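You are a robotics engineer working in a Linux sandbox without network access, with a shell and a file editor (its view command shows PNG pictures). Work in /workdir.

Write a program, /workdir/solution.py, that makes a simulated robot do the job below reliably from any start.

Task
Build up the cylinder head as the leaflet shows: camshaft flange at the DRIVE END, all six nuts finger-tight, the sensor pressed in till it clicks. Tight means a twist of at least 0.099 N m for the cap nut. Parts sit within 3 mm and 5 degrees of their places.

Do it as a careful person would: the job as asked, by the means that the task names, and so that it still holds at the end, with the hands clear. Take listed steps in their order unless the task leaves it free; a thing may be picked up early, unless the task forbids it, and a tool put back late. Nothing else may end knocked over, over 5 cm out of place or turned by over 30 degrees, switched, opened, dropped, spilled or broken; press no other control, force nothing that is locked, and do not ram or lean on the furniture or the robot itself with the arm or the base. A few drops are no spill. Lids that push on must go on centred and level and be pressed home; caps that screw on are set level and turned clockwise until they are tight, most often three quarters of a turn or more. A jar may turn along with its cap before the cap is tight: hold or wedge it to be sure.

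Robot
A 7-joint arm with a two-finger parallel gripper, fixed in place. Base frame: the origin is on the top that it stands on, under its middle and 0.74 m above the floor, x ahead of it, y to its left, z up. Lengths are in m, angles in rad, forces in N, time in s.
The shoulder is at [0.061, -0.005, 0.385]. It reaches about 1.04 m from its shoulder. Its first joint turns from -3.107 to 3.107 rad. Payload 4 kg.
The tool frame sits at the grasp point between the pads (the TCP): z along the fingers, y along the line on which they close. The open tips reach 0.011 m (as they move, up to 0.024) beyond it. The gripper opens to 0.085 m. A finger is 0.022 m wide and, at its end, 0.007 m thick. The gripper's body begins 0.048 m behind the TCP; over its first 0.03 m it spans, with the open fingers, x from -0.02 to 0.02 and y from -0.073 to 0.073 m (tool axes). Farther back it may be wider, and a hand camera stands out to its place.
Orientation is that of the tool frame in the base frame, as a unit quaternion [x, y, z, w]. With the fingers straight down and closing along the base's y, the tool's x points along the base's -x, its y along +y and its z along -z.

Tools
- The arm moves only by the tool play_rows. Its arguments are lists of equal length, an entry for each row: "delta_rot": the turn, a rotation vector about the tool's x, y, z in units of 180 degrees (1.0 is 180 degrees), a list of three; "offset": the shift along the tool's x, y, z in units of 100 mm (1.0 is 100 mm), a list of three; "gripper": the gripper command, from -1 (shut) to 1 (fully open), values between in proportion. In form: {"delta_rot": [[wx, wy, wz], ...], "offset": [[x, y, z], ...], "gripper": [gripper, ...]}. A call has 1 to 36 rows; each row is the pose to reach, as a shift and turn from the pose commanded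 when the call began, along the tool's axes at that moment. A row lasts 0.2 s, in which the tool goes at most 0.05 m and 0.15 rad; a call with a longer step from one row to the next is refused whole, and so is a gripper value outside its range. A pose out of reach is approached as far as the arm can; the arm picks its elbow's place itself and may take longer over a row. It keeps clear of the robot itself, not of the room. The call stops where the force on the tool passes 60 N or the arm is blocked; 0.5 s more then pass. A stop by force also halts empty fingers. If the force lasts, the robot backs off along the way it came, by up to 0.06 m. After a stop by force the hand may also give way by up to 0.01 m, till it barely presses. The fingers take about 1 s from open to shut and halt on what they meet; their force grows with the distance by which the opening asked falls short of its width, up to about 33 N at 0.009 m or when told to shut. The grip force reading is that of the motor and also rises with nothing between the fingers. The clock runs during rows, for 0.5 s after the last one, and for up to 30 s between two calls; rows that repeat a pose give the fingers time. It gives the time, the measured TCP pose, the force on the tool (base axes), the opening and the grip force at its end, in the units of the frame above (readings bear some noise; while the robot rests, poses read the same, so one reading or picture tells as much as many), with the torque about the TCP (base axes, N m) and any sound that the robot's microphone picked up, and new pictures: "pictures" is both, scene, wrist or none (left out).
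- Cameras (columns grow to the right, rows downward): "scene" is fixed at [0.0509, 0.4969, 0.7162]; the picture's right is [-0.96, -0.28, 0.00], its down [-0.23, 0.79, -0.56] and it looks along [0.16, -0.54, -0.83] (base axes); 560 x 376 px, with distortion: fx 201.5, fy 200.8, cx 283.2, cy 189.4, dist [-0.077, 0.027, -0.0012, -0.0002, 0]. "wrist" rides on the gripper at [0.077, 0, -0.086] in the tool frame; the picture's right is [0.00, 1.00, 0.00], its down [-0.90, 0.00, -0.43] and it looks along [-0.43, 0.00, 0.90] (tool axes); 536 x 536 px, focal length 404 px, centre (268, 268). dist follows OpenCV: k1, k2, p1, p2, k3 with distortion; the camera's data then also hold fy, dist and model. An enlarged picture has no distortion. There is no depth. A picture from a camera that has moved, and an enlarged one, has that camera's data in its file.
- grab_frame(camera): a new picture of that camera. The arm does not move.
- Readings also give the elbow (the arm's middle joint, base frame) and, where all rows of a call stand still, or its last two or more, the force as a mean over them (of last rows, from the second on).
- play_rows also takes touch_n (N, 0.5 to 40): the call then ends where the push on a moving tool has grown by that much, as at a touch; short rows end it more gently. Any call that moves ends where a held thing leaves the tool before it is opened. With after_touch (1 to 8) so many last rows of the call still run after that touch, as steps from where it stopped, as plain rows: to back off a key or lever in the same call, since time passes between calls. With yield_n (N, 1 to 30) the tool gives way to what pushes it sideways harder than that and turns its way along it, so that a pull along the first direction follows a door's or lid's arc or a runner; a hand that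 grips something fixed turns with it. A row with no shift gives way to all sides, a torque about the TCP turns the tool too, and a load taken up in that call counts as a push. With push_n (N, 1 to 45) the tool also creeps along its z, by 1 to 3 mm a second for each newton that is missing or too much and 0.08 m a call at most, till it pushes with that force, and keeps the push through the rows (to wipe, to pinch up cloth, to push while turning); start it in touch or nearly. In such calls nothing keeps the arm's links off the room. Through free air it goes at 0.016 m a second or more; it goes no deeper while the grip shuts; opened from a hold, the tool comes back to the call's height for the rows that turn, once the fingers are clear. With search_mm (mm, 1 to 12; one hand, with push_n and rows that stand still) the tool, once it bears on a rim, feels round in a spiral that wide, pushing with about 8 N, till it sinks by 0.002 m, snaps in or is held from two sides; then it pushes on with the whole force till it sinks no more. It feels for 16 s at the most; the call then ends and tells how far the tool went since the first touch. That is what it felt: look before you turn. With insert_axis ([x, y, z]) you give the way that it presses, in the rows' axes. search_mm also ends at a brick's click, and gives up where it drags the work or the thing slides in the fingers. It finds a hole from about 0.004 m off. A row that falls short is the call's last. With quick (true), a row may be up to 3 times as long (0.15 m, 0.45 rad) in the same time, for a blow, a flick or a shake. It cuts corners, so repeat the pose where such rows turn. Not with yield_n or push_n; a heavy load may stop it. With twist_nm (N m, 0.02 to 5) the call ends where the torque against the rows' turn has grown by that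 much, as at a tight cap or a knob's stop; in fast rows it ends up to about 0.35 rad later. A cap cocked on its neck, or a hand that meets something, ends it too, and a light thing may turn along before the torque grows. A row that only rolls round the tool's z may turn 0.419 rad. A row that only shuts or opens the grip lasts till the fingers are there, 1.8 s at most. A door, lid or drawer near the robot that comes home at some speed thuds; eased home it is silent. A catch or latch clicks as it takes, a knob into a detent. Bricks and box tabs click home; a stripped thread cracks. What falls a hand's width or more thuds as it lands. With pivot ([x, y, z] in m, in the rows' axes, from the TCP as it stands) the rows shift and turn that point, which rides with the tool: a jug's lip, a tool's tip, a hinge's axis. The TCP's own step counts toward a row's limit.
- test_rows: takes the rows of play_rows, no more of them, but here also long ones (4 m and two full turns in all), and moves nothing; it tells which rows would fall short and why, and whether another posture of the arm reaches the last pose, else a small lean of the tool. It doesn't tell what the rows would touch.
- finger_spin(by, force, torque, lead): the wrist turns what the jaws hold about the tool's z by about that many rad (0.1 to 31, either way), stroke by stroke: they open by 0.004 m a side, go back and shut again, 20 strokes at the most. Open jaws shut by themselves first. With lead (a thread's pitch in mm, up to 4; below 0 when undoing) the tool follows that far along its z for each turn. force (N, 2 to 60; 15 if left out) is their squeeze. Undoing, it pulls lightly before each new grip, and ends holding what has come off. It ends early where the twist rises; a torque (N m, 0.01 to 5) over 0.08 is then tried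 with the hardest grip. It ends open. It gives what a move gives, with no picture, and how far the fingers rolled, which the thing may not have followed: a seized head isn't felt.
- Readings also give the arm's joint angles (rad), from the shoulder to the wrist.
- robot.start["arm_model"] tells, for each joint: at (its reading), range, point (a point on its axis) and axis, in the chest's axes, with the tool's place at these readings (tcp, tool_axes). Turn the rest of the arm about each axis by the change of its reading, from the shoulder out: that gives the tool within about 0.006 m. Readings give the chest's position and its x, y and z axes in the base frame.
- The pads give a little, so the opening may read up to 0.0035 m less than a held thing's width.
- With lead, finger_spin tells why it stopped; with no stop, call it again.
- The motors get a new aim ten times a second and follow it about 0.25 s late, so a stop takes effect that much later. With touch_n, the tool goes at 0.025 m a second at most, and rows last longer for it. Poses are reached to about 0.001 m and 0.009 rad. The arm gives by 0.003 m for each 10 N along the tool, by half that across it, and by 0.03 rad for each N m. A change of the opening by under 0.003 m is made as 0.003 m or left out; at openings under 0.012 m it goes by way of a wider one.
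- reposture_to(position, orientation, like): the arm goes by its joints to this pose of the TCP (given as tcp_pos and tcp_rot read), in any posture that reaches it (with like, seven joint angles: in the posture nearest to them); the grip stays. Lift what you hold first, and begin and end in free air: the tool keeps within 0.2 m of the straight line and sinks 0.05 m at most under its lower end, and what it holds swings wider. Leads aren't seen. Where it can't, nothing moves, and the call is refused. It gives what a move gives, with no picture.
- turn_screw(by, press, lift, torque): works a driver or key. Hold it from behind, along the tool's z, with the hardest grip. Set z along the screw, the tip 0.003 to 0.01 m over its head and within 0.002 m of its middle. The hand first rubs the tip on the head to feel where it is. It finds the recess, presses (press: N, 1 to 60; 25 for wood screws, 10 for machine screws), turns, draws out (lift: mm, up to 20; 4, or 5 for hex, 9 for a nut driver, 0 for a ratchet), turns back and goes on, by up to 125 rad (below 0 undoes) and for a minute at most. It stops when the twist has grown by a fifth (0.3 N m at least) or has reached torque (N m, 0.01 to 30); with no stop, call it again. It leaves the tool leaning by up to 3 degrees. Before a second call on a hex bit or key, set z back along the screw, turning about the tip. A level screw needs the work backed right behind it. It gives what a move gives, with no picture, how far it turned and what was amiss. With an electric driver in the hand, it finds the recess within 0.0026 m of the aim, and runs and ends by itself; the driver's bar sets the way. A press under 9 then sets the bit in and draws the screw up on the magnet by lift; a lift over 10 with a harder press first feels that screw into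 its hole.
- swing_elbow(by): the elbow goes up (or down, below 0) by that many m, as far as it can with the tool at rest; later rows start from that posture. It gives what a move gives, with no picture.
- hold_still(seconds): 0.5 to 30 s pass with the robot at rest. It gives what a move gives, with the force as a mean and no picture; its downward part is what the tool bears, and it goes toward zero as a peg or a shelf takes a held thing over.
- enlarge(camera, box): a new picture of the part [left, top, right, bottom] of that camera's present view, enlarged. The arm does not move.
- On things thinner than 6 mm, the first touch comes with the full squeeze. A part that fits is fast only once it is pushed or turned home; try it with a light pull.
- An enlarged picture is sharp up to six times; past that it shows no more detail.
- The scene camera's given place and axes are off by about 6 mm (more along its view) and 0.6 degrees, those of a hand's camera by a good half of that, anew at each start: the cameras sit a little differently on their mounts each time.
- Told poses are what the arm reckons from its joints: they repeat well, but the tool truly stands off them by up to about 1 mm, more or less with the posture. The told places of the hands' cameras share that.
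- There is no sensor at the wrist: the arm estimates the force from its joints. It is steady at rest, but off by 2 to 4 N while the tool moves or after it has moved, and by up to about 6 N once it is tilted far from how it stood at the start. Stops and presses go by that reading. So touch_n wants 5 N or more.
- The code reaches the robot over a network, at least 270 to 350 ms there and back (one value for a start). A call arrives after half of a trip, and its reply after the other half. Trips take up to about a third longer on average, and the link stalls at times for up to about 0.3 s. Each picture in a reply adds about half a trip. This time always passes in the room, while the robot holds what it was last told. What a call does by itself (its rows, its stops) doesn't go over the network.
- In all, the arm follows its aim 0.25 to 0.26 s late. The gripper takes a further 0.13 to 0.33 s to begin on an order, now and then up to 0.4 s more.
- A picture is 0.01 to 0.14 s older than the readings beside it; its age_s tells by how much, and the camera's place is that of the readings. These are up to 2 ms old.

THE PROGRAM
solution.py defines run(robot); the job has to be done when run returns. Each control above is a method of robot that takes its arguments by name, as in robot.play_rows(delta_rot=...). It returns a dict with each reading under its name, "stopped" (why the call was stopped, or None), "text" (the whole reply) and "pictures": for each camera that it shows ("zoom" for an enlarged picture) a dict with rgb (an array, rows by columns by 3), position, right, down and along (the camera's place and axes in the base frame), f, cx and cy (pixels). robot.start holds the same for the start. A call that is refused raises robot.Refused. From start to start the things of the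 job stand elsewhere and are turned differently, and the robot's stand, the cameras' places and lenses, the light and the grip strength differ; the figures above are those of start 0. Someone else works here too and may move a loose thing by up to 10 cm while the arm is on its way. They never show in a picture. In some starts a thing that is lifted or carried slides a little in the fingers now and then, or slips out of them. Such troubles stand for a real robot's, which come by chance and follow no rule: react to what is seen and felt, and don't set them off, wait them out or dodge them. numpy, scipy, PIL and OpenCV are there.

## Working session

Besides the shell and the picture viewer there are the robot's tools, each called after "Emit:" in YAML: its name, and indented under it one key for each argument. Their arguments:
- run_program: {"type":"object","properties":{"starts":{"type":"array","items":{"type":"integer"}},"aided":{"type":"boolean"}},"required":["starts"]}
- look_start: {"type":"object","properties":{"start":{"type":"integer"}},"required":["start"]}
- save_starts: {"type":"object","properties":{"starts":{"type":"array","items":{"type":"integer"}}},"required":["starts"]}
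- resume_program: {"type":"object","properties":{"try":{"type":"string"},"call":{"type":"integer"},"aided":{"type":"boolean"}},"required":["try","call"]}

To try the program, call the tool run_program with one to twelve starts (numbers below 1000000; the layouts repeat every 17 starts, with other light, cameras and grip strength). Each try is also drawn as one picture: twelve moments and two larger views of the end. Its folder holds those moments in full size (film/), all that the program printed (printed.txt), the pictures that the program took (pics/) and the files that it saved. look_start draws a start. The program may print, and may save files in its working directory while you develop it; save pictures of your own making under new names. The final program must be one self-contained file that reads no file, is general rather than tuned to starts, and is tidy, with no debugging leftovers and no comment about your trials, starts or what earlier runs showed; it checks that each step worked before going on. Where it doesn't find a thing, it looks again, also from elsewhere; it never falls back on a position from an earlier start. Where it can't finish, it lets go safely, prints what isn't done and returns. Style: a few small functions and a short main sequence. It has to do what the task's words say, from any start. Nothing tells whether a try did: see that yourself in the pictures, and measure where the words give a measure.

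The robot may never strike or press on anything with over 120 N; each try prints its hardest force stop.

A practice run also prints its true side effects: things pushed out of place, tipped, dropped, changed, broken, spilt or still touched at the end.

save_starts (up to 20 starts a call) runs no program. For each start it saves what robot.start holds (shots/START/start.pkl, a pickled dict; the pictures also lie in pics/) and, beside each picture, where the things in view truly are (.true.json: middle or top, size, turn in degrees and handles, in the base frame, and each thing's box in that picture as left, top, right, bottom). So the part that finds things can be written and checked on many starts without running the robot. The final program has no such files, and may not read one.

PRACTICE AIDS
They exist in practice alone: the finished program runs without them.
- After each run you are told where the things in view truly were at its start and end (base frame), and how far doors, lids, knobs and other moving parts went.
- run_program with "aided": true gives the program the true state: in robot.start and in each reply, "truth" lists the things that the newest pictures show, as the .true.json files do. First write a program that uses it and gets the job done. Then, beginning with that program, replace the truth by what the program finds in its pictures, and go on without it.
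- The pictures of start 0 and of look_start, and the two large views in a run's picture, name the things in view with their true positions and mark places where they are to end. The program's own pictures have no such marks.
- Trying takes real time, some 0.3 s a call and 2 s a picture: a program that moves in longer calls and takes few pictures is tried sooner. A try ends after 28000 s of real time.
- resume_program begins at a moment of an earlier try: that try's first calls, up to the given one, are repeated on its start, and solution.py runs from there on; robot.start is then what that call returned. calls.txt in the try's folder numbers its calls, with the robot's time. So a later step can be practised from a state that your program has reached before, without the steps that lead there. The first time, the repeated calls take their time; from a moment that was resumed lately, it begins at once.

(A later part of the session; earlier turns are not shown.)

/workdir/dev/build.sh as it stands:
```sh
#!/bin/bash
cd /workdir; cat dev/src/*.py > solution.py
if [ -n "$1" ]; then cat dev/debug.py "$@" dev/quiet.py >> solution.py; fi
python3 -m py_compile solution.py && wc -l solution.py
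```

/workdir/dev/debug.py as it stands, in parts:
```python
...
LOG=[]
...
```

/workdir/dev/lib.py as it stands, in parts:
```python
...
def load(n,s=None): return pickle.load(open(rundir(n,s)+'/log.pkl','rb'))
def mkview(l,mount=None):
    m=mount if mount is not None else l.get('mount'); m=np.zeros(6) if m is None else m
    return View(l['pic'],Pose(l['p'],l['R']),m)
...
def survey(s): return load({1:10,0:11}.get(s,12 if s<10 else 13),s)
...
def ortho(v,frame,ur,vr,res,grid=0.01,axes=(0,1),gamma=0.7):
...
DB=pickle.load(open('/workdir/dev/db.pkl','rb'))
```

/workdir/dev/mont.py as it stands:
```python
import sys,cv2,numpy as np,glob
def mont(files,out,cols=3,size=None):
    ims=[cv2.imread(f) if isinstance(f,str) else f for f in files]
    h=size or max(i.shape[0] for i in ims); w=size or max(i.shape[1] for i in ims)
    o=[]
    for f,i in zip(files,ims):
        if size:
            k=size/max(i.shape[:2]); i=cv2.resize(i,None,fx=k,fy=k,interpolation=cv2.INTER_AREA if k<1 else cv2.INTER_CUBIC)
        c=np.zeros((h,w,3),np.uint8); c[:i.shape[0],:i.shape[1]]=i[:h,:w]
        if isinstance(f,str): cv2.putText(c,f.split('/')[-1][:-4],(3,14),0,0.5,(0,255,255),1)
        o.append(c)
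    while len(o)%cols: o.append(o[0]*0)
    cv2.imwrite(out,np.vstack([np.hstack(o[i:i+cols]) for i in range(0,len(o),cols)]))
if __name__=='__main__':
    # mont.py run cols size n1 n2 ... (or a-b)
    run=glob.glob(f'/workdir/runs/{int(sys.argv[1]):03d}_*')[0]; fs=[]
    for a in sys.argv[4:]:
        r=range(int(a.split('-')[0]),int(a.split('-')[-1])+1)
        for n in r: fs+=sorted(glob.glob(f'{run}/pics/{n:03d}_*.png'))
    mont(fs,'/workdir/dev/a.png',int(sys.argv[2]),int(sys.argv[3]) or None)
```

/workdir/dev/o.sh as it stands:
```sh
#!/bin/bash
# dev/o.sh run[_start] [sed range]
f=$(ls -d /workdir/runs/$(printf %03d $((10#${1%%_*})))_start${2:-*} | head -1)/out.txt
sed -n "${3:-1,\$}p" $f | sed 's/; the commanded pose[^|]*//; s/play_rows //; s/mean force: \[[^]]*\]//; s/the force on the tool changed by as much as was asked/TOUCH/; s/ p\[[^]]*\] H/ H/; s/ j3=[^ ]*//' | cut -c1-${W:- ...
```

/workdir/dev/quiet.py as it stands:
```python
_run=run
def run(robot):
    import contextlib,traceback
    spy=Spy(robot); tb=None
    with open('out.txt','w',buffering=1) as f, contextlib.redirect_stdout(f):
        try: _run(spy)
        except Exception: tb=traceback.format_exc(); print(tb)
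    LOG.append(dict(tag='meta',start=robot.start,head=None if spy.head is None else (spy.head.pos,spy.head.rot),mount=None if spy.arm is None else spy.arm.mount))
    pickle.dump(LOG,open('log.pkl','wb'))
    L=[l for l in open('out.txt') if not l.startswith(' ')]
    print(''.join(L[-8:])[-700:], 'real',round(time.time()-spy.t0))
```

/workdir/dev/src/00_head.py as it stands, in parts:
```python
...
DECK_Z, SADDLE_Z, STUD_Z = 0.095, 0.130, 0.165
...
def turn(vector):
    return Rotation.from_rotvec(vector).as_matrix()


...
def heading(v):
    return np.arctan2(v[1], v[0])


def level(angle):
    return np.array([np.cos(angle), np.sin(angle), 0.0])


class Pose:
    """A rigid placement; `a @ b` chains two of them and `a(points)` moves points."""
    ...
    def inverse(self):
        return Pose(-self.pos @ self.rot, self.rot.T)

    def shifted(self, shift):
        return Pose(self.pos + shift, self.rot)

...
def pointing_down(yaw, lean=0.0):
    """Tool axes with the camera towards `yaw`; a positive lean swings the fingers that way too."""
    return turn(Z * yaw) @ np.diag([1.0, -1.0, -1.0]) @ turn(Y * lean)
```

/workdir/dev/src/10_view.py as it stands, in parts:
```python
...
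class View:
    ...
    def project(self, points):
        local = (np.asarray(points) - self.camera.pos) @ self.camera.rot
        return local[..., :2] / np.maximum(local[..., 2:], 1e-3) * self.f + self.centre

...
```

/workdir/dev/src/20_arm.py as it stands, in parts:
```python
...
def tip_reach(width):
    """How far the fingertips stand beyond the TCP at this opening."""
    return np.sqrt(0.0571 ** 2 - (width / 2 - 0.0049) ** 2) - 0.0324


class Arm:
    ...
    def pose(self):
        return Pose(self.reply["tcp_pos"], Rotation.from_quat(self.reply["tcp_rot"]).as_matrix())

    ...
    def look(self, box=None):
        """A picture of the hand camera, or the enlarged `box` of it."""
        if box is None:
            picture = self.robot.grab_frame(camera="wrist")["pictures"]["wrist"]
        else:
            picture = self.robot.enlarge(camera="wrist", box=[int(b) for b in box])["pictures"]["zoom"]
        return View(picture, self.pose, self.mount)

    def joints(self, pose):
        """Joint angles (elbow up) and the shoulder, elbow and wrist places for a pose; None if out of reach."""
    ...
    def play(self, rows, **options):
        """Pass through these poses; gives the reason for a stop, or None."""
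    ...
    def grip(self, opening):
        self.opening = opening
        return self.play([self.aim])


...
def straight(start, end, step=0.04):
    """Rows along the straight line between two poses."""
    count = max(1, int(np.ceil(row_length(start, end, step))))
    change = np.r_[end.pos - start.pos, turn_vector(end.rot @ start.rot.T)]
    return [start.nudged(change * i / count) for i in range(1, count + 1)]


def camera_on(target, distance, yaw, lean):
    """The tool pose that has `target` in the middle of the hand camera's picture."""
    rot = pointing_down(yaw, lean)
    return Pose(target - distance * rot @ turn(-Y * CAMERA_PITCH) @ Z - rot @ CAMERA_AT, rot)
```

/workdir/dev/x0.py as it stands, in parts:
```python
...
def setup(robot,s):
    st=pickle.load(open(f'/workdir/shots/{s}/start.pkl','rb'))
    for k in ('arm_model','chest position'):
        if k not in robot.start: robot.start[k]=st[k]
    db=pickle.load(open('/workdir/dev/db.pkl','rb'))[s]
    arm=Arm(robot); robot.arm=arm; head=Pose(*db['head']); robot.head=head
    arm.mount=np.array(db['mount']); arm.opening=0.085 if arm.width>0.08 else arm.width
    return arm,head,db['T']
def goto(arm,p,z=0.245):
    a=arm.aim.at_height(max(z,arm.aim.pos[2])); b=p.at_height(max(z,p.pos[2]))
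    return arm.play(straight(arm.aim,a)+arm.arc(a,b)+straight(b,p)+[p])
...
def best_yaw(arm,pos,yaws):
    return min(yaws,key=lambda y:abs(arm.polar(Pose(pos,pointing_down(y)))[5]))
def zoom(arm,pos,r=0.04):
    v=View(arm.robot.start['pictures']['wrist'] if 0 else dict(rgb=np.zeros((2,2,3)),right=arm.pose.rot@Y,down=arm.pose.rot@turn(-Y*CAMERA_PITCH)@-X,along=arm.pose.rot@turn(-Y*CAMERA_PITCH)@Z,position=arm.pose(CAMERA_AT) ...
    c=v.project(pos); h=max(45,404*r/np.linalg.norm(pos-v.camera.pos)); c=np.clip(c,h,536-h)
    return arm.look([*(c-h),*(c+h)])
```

View /workdir/dev/a.png

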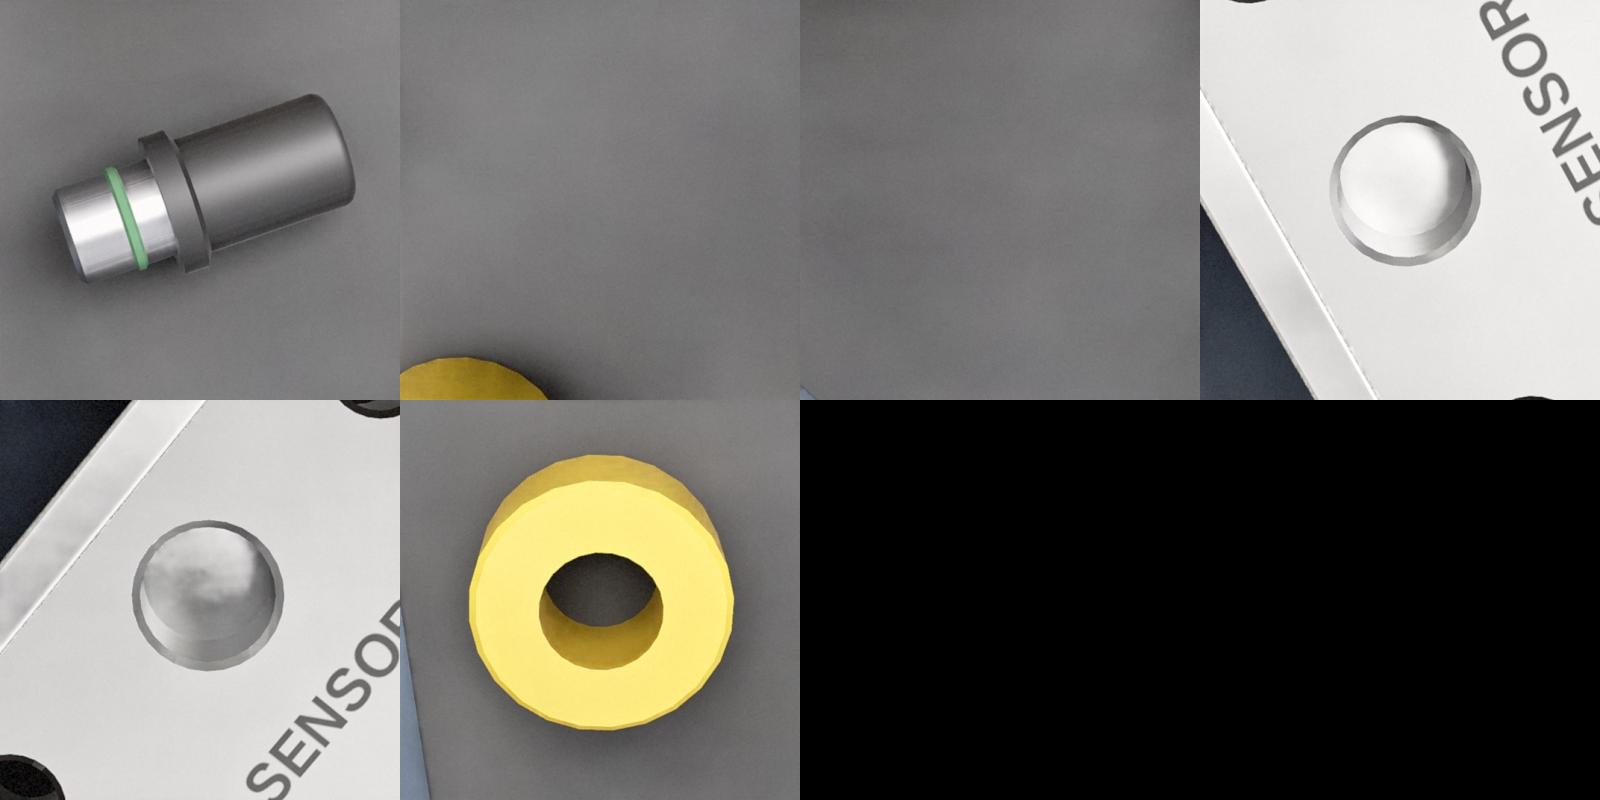

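```bash
cd /workdir
cat > dev/x1.py <<'E'
def run(robot):
    arm,head,T=setup(robot,7)
    hy=heading(head.rot[:,0])
    def find(name,c):
        for i in range(2):
            p=camera_on(c,0.2,heading(c-arm.shoulder),0.1+0.2*i); goto(arm,p,0.15); arm.look()
            t=min([t for t in LOG[-1]['truth'] if t['name']==name],key=lambda t:np.linalg.norm(c-t['centre'])); c=np.array(t['centre'])
        print(t); return t,c
    def views(c,r):
        for roll,lean in ((0,0.3),(1.2,0),(-1.2,0)):
            p=camera_on(c,0.2,heading(c-arm.shoulder)+roll,lean)
            if arm.joints(p) is not None: goto(arm,p,0.12); zoom(arm,c,r)
    def flip(c,yaw,w,dest,dyaw,deep,zend):
        # fingers come from the side of yaw+pi ... part's yaw direction ends up
        arm.opening=min(w+0.015,0.085)
        R=pointing_down(yaw,-np.pi/4); g=Pose(c-R[:,2]*(tip_reach(w)-deep),R)
        goto(arm,g.shifted(Z*0.05),0.15); arm.play(straight(arm.aim,g,0.01),touch_n=6); arm.grip(0); zoom(arm,c,0.035)
        R=pointing_down(dyaw,np.pi/4); p=Pose(dest+Z*zend-R[:,2]*(tip_reach(w)-deep),R)
        goto(arm,p.shifted(Z*0.01),0.12); zoom(arm,dest+Z*(zend+0.01),0.035)
        arm.play(straight(arm.aim,p.shifted(-Z*0.004),0.004),touch_n=6); print('z err',arm.pose.pos[2]-p.pos[2]); arm.grip(w+0.015)
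        arm.play(straight(arm.aim,arm.aim.shifted(-R[:,2]*0.04)))
    t,c=find('camshaft sensor',np.array([0.32,-0.082,0.014])); views(c,0.032)
    y=np.radians(t['yaw']); dest=np.array([0.45,-0.27,0])
    flip(c+level(y)*0.012,y,0.019,dest,heading(dest-arm.shoulder),0.006,0.035); views(dest+Z*0.025,0.032)
    t,c=find('camshaft sensor',dest)
    top=c+Z*0.023; arm.opening=0.035
    g=Pose(top+Z*(tip_reach(0.019)-0.016),pointing_down(heading(top-arm.shoulder))); goto(arm,g,0.12); arm.grip(0); zoom(arm,c,0.035)
    b=head([0.13,0.046,DECK_Z]); p=Pose(b+Z*(0.046+tip_reach(0.019)-0.016+0.004),pointing_down(best_yaw(arm,b,[hy+np.pi/2,hy-np.pi/2])))
    goto(arm,p); zoom(arm,b+Z*0.02,0.035)
    arm.play(straight(arm.aim,p.shifted(-Z*0.024),0.004),touch_n=6); print('depth',p.pos[2]-0.004-arm.pose.pos[2])
    if p.pos[2]-0.004-arm.pose.pos[2]<0.003: arm.play([arm.aim]*2,push_n=10,search_mm=4); print('depth',p.pos[2]-0.004-arm.pose.pos[2])
    arm.grip(0.03); arm.play(straight(arm.aim,p)); zoom(arm,b+Z*0.02,0.035); arm.grip(0)
    q=Pose(b+Z*(0.028+tip_reach(0)),p.rot)
    for f in (8,20,30,40):
        arm.play(straight(arm.aim,q,0.003),touch_n=f); print('top',arm.pose.pos[2]-tip_reach(0))
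    arm.play(straight(arm.aim,p)); arm.grip(0.04); zoom(arm,b+Z*0.02,0.035)
    t,c=find('bucket tappet',np.array([0.357,-0.23,0.013])); az=heading(c-arm.shoulder)
    flip(c+Z*0.003,az,0.031,dest,az,0.006,0.0155); t,c=find('bucket tappet',dest); views(c,0.03)
    flip(c,np.radians(t['yaw'])+np.pi,0.031,dest,az,0.004,0.013); t,c=find('bucket tappet',dest); views(c,0.03)
E
dev/build.sh dev/x0.py dev/x1.py
```

```text
413 solution.py
```

Emit:
run_program:
  starts: [7]
  aided: true

```text
start 7: the program ran to its end; ended at 142 s after 86 calls; force stops 0; side effects: none; picture: runs/021_start7/film.png
truly, at the start (base frame, m): bucket tappet middle [0.449, -0.026, 0.016], turned 147.0 degrees; bucket tappet middle [0.2, -0.011, 0.013], turned -89.0 degrees; bucket tappet middle [0.41, 0.052, 0.013], turned -152.0 degrees; bucket tappet middle [0.357, -0.23, 0.013], turned -48.0 degrees; bucket tappet middle [0.427, -0.094, 0.016], turned -123.0 degrees; bucket tappet middle [0.529, -0.073, 0.015], turned -171.0 degrees; bucket tappet middle [0.36, -0.142, 0.016], turned 124.0 degrees; bucket tappet middle [0.413, 0.136, 0.013], turned 13.0 degrees; camshaft middle [0.506, 0.24, 0.034], turned 86.0 degrees; bearing cap middle [0.45, 0.517, 0.013], turned 23.0 degrees; bearing cap middle [0.181, 0.38, 0.011], turned -94.0 degrees; bearing cap middle [0.402, 0.791, 0.011], turned -165.0 degrees; cap nut middle [0.373, 0.549, 0.009], turned 88.0 degrees; cap nut middle [0.187, 0.735, 0.006], turned -50.0 degrees; camshaft sensor middle [0.32, -0.082, 0.014], turned -3.0 degrees; camshaft rest middle [0.507, 0.25, 0.019], turned 86.0 degrees
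truly, at the end (base frame, m): bucket tappet middle [0.449, -0.026, 0.016], turned 147.0 degrees; bucket tappet middle [0.2, -0.011, 0.013], turned -89.0 degrees; bucket tappet middle [0.41, 0.052, 0.013], turned -152.0 degrees; bucket tappet middle [0.441, -0.268, 0.016], turned -180.0 degrees; bucket tappet middle [0.427, -0.094, 0.016], turned -123.0 degrees; bucket tappet middle [0.529, -0.073, 0.015], turned -171.0 degrees; bucket tappet middle [0.36, -0.142, 0.016], turned 124.0 degrees; bucket tappet middle [0.413, 0.136, 0.013], turned 13.0 degrees; camshaft middle [0.506, 0.24, 0.034], turned 86.0 degrees; bearing cap middle [0.45, 0.517, 0.013], turned 23.0 degrees; bearing cap middle [0.181, 0.38, 0.011], turned -94.0 degrees; bearing cap middle [0.402, 0.791, 0.011], turned -165.0 degrees; cap nut middle [0.187, 0.735, 0.006], turned -50.0 degrees; camshaft sensor middle [0.315, -0.167, 0.014], turned -100.0 degrees; sensor stand middle [0.342, -0.027, 0.012], turned 90.0 degrees
top 0.09751063368255891
top 0.09691063368255892
top 0.09701063368255891
{'name': 'bucket tappet', 'centre': [0.357, -0.23, 0.013], 'size': [0.031, 0.031, 0.026], 'yaw': -48.0, 'tilt': 0, 'foot_top_z': [0.0, 0.026]}
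z err -0.0032210835213726703
{'name': 'bucket tappet', 'centre': [0.446, -0.266, 0.016], 'size': [0.031, 0.031, 0.026], 'yaw': -128.0, 'tilt': 90, 'foot_top_z': [-0.003, 0.034]}
z err 0.01436470291625424
{'name': 'bucket tappet', 'centre': [0.441, -0.268, 0.016], 'size': [0.031, 0.031, 0.026], 'yaw': -180.0, 'tilt': 90, 'foot_top_z': [-0.002, 0.033]}
 real 97
```

```bash
cd /workdir; dev/o.sh 21 7 | grep -E "^[a-z{]|TOUCH|heard|stopped|short"; cat > dev/t.py <<'E'
exec(open('/workdir/dev/lib.py').read())
L=load(21); ims=[]
for i,l in enumerate(L[:-1]):
    if 'zoom' in l['tag']:
        im=(255*(l['pic']['rgb'][...,::-1]/255.)**0.7).astype(np.uint8); cv2.putText(im,str(i),(5,30),0,1,(0,255,255),2); ims.append(im)
mont(ims,'dev/a.png',6,270)
E
python3 dev/t.py
```

```text
  [3] {'n': 7} t8.7 H[-340.8, 5.4, 150.6] F[-0.9, 0.9, 0.5] w0.0851 g0.1 j7=0.8 out of reach, approached as far as the arm can: row 3 (row 3: joint 4 at its end (1 is at the shoulder); short by 0.008 m and 0.087 rad)
{'name': 'camshaft sensor', 'centre': [0.32, -0.082, 0.014], 'size': [0.023, 0.023, 0.046], 'yaw': -3.0, 'tilt': 95, 'foot_top_z': [0.001, 0.028]}
  [15] {'touch_n': 6, 'n': 4} t35.7 H[-522.6, -115.4, 49.5] F[-1.0, 1.0, 3.1] w0.0188 g42.1 j7=0.3 stopped in row 4: TOUCH
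z err 0.0013083355471392097
  [17] {'n': 1} t38.8 H[-510.1, -97.2, 72.2] F[-2.0, -0.3, 0.5] w0.0339 g0.1 j7=0.5 out of reach, approached as far as the arm can: row 1 (row 1: joint 4 at its end (1 is at the shoulder); short by 0.009 m and 0.0 rad)
  [18] {'n': 8} t40.2 H[-510.5, -97.4, 76.4] F[-1.5, 1.2, 1.0] w0.0339 g0.1 j7=0.7 out of reach, approached as far as the arm can: row 1 (row 1: joint 4 at its end (1 is at the shoulder); short by 0.019 m and 0.0 rad)
  [20] {'n': 15} t42.2 H[-510.7, -97.7, 80.5] F[-2.3, 1.9, 1.5] w0.0339 g0.0 j7=1.0 out of reach, approached as far as the arm can: row 1 (row 1: joint 4 at its end (1 is at the shoulder); short by 0.018 m and 0.0 rad)
  [22] {'n': 14} t44.8 H[-511.2, -97.2, 84.0] F[-1.9, 1.7, 1.6] w0.0339 g0.1 j7=1.3 out of reach, approached as far as the arm can: row 1 (row 1: joint 4 at its end (1 is at the shoulder); short by 0.036 m and 0.0 rad)
  [24] {'n': 10} t47.8 H[-512.1, -100.0, 94.1] F[-2.3, 2.2, 1.5] w0.0339 g0.1 j7=1.8 out of reach, approached as far as the arm can: row 1 (row 1: joint 4 at its end (1 is at the shoulder); short by 0.023 m and 0.0 rad)
  [26] {'n': 8} t49.4 H[-512.9, -100.9, 103.3] F[-3.5, 1.9, 2.0] w0.0339 g0.0 j7=1.7 out of reach, approached as far as the arm can: row 1 (row 1: joint 4 at its end (1 is at the shoulder); short by 0.019 m and 0.0 rad)
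{'name': 'camshaft sensor', 'centre': [0.449, -0.27, 0.023], 'size': [0.023, 0.023, 0.046], 'yaw': 144.0, 'tilt': 0, 'foot_top_z': [0.0, 0.046]}
  [28] {'n': 10} t51.0 H[-514.3, -102.2, 111.4] F[-1.5, 0.9, 1.2] w0.0339 g0.1 j7=1.7 out of reach, approached as far as the arm can: row 1 (row 1: joint 4 at its end (1 is at the shoulder); short by 0.009 m and 0.0 rad)
  [31] {'n': 24} t54.3 H[-515.1, -103.8, 122.3] F[-2.9, 1.2, 0.9] w0.0 g34.5 j7=1.6 out of reach, approached as far as the arm can: row 1 (row 1: joint 4 at its end (1 is at the shoulder); short by 0.023 m and 0.0 rad)
  [33] {'touch_n': 6, 'n': 36} t56.2 H[-511.9, -104.2, 121.7] F[-2.1, 0.6, 1.8] w0.0 g35.2 j7=1.6 out of reach, approached as far as the arm can: row 2 (row 2: joint 4 at its end (1 is at the shoulder); short by 0.005 m and 0.0 rad)
depth 0.027839595375484374
  [35] {'n': 17} t59.0 H[-509.7, -104.1, 121.7] F[-2.1, -1.2, 2.2] w0.03 g0.1 j7=1.6 out of reach, approached as far as the arm can: row 1 (row 1: joint 4 at its end (1 is at the shoulder); short by 0.036 m and 0.052 rad)
  [38] {'touch_n': 8, 'n': 36} t62.7 H[-504.4, -105.3, 121.7] F[-2.3, 1.9, 2.1] w0.0 g36.2 j7=1.6 out of reach, approached as far as the arm can: row 3 (row 3: joint 4 at its end (1 is at the shoulder); short by 0.005 m and 0.0 rad)
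top 0.09711063368255893
  [39] {'touch_n': 20, 'n': 36} t64.2 H[-499.9, -104.8, 122.1] F[-1.8, 1.0, 2.3] w0.0 g36.2 j7=1.5 out of reach, approached as far as the arm can: row 3 (row 3: joint 4 at its end (1 is at the shoulder); short by 0.005 m and 0.0 rad)
top 0.09751063368255891
  [40] {'touch_n': 30, 'n': 36} t65.6 H[-495.5, -105.5, 121.5] F[-2.3, 1.1, 0.6] w0.0 g36.3 j7=1.5 out of reach, approached as far as the arm can: row 3 (row 3: joint 4 at its end (1 is at the shoulder); short by 0.005 m and 0.0 rad)
top 0.09691063368255892
  [41] {'touch_n': 40, 'n': 36} t67.1 H[-490.1, -105.8, 121.6] F[-2.1, 0.8, 1.3] w0.0 g35.7 j7=1.5 out of reach, approached as far as the arm can: row 3 (row 3: joint 4 at its end (1 is at the shoulder); short by 0.005 m and 0.0 rad)
top 0.09701063368255891
  [42] {'n': 16} t68.2 H[-487.4, -105.4, 121.8] F[-1.9, 0.7, 1.0] w0.0 g36.3 j7=1.5 out of reach, approached as far as the arm can: row 1 (row 1: joint 4 at its end (1 is at the shoulder); short by 0.037 m and 0.052 rad)
{'name': 'bucket tappet', 'centre': [0.357, -0.23, 0.013], 'size': [0.031, 0.031, 0.026], 'yaw': -48.0, 'tilt': 0, 'foot_top_z': [0.0, 0.026]}
z err -0.0032210835213726703
  [58] {'n': 11} t98.0 H[-504.8, -94.4, 71.2] F[-1.8, 1.1, 1.5] w0.0459 g0.0 j7=1.2 out of reach, approached as far as the arm can: row 1 (row 1: joint 4 at its end (1 is at the shoulder); short by 0.014 m and 0.0 rad)
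  [60] {'n': 9} t100.4 H[-504.8, -94.6, 73.2] F[-2.4, 1.5, 0.2] w0.0459 g0.1 j7=1.4 out of reach, approached as far as the arm can: row 1 (row 1: joint 4 at its end (1 is at the shoulder); short by 0.037 m and 0.0 rad)
{'name': 'bucket tappet', 'centre': [0.446, -0.266, 0.016], 'size': [0.031, 0.031, 0.026], 'yaw': -128.0, 'tilt': 90, 'foot_top_z': [-0.003, 0.034]}
  [62] {'n': 8} t102.2 H[-505.0, -94.7, 74.3] F[-3.2, 1.7, -0.2] w0.0459 g0.0 j7=1.4 out of reach, approached as far as the arm can: row 1 (row 1: joint 4 at its end (1 is at the shoulder); short by 0.022 m and 0.0 rad)
  [64] {'n': 15} t103.8 H[-505.6, -95.0, 76.3] F[-3.7, 1.1, 0.1] w0.0459 g0.0 j7=1.5 out of reach, approached as far as the arm can: row 1 (row 1: joint 4 at its end (1 is at the shoulder); short by 0.022 m and 0.0 rad)
  [66] {'n': 14} t105.8 H[-505.6, -96.6, 78.8] F[-1.0, 2.9, 1.8] w0.0459 g0.2 j7=1.8 out of reach, approached as far as the arm can: row 1 (row 1: joint 4 at its end (1 is at the shoulder); short by 0.019 m and 0.0 rad)
  [68] {'n': 21} t107.4 H[-506.8, -96.9, 82.5] F[-1.6, 2.2, 0.0] w0.0459 g0.1 j7=1.8 out of reach, approached as far as the arm can: row 1 (row 1: joint 4 at its end (1 is at the shoulder); short by 0.032 m and 0.0 rad)
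  [69] {'touch_n': 6, 'n': 15} t111.1 H[-513.0, -126.9, 37.7] F[-2.5, 0.4, 0.6] w0.0459 g0.0 j7=3.1 out of reach, approached as far as the arm can: row 14 (row 14: joint 7 at its end (1 is at the shoulder); short by 0.004 m and 0.14 rad)
  [72] {'n': 21} t114.4 H[-514.3, -124.7, 56.1] F[-2.3, -0.4, -0.3] w0.0269 g45.3 j7=3.1 out of reach, approached as far as the arm can: row 1 (row 1: joint 7 at its end (1 is at the shoulder); short by 0.008 m and 0.017 rad)
  [74] {'touch_n': 6, 'n': 13} t117.5 H[-518.6, -120.9, 41.4] F[-1.9, 0.1, -0.2] w0.0269 g44.9 j7=2.2 stopped in row 8: TOUCH
z err 0.01436470291625424
{'name': 'bucket tappet', 'centre': [0.441, -0.268, 0.016], 'size': [0.031, 0.031, 0.026], 'yaw': -180.0, 'tilt': 90, 'foot_top_z': [-0.002, 0.033]}
```

View /workdir/dev/a.png

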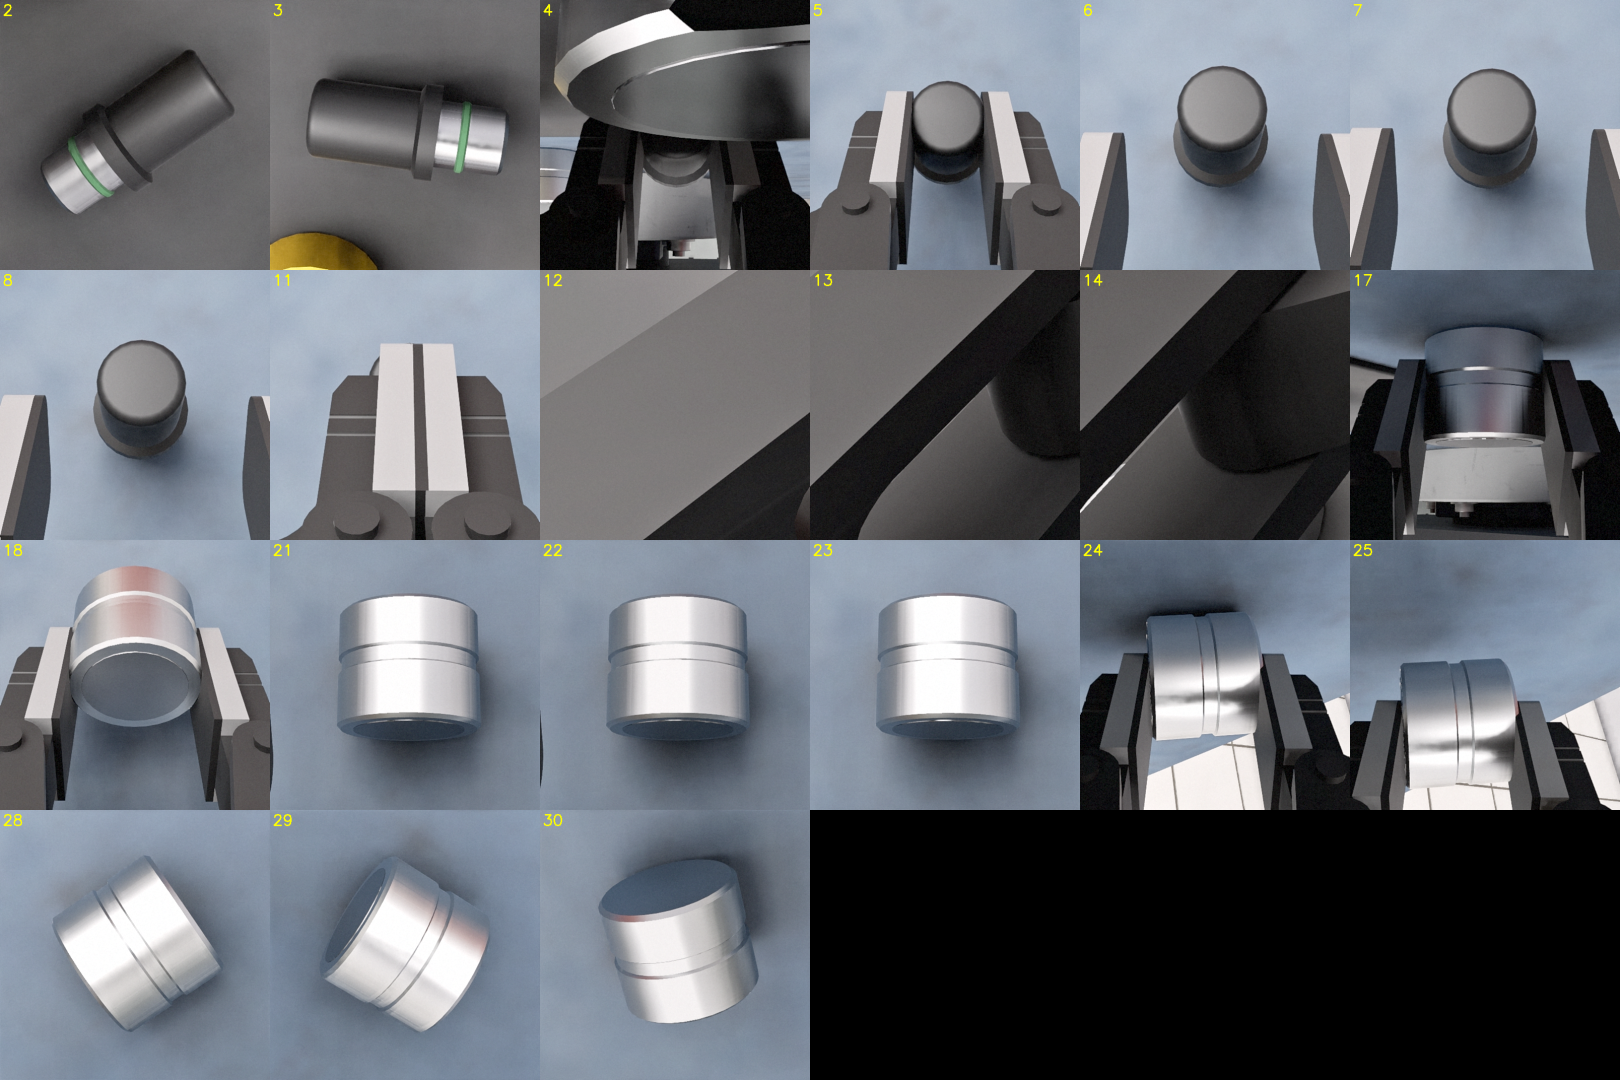

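```bash
cd /workdir
cat > dev/t.py <<'E'
exec(open('/workdir/dev/lib.py').read())
L=survey(7); head=Pose(*DB[7]['head']); m=DB[7]['mount']
V=[mkview(l,m) for l in L[:-1]]
for i,v in enumerate(V): print(i,head.inverse()(v.camera.pos).round(2),end=' ')
a=ortho(V[10],head@Pose([0,0,0.1]),(-0.23,-0.12),(-0.11,0.0),0.00028)
b=ortho(V[10],head@Pose([0,0,0.012]),(-0.21,-0.10),(-0.14,-0.03),0.00028)
c=ortho(V[10],head@Pose([0,-0.067,0]),(-0.22,0.0),(0,0.11),0.00028,axes=(0,2))
L5=survey(5); h5=Pose(*DB[5]['head']); V5=[mkview(l,DB[5]['mount']) for l in L5[:-1]]
rest=Pose([0.44,0.211,0],turn(Z*np.pi/2))
d=[ortho(V5[k],rest.shifted(Z*z),(-0.22,0.0),(-0.04,0.04),0.00028) for k,z in ((10,0.038),(10,0.008))]
r1=np.hstack([a,b,c]); r2=np.hstack(d); 
cv2.imwrite('dev/a.png',np.vstack([r1[:,:1570],r2[:,:1570]]))
print([t for t in DB[5]['T'] if t['name'] in('camshaft rest','sensor stand','camshaft')], [t for t in DB[6]['T'] if 'leaf' in t['name']])
E
python3 dev/t.py
```

```text
0 [-0.08 -0.18  0.45] 1 [-0.36 -0.21  0.45] 2 [ 0.11 -0.04  0.45] 3 [0.01 0.07 0.38] 4 [ 0.08 -0.01  0.38] 5 [ 0.01 -0.08  0.38] 6 [-0.07 -0.02  0.38] 7 [-0.3   0.17  0.42] 8 [-0.5   0.05  0.42] 9 [-0.33 -0.13  0.42] 10 [-0.1  -0.17  0.42] 11 [ 0.13 -0.17  0.42] 12 [ 0.4  -0.1   0.42] 13 [0.42 0.13 0.42] 14 [0.1  0.16 0.42] [{'name': 'camshaft', 'centre': [0.502, 0.21, 0.021], 'size': [0.434, 0.049, 0.049], 'yaw': 92.0, 'tilt': 37, 'foot_top_z': [-0.014, 0.055]}, {'name': 'camshaft rest', 'centre': [0.44, 0.211, 0.019], 'size': [0.4, 0.056, 0.038], 'yaw': 90.0, 'tilt': 0, 'foot_top_z': [0.0, 0.038]}, {'name': 'sensor stand', 'centre': [0.292, -0.077, 0.012], 'size': [0.038, 0.036, 0.018], 'yaw': 90.0, 'tilt': 0, 'foot_top_z': [0.003, 0.021]}] [{'name': 'cylinder head leaflet', 'centre': [0.036, 0.468, 0.133], 'size':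 [0.42, 0.193, 0.265], 'yaw': 88.0, 'tilt': 0, 'foot_top_z': [0.0, 0.265]}]
```

View /workdir/dev/a.png

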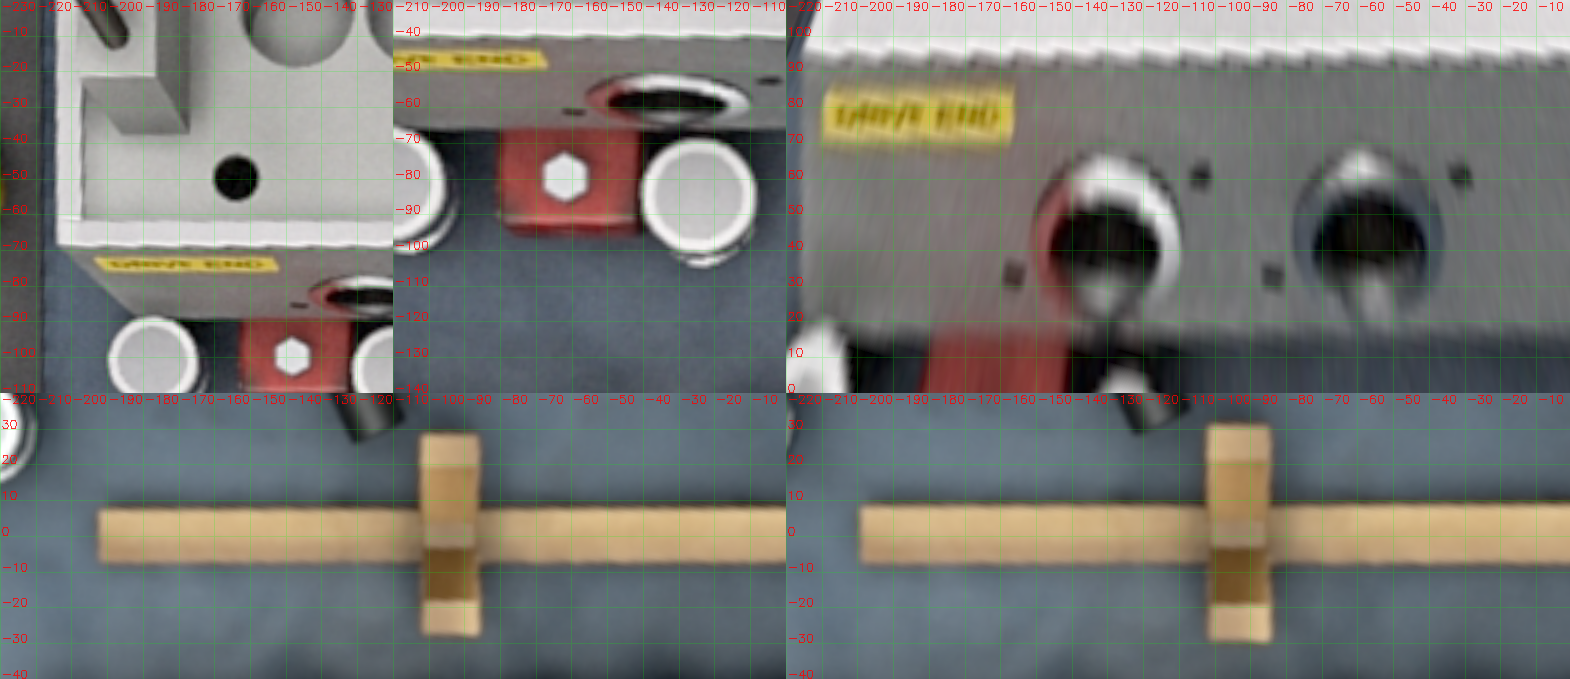

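```bash
cd /workdir; cat > dev/t.py <<'E'
exec(open('/workdir/dev/lib.py').read())
ims=[]
for s,idx in ((6,[-3,-2]),(9,[-2]),(4,[-3,-2])):
    L=survey(s); t=[t for t in DB[s]['T'] if 'leaf' in t['name']][0]
    F=Pose([*t['centre'][:2],0],turn(Z*np.radians(t['yaw'])))
    for i in idx:
        v=mkview(L[i],DB[s]['mount']); im=L[i]['pic']['rgb'][...,::-1].copy()
        for yt,col in ((0.0965,(0,0,255)),(0.04,(0,255,0))):
            P=np.array([[-.21,-.0965,0],[.21,-.0965,0],[.21,yt,.265],[-.21,yt,.265]])
            for a,b in zip(P,np.roll(P,1,0)):
                for p in v.project(F(np.linspace(a,b,40))): cv2.circle(im,tuple(int(x) for x in np.clip(p,-999,999)),1,col,-1)
        ims.append(cv2.resize(im,(400,400),interpolation=cv2.INTER_AREA))
L=load(21); v=mkview(L[3]); F=Pose([0.32,-0.082,0.0142],turn(Z*np.radians(-3)))
o=ortho(v,F,(-0.03,0.03),(-0.02,0.02),0.0001,0.005,gamma=0.5); print(F.inverse()(v.camera.pos))
v=mkview(load(20)[0]); o2=ortho(v,F,(-0.03,0.03),(-0.02,0.02),0.0001,0.005,gamma=0.5); print(F.inverse()(v.camera.pos))
cv2.imwrite('dev/a.png',np.vstack([np.hstack(ims[:4]),np.hstack([ims[4],o[:400,:600],o2[:400,:600]])]))
E
python3 dev/t.py
```

```text
[ 0.0111 -0.0823  0.1796]
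[-0.0028 -0.0007  0.2481]
```

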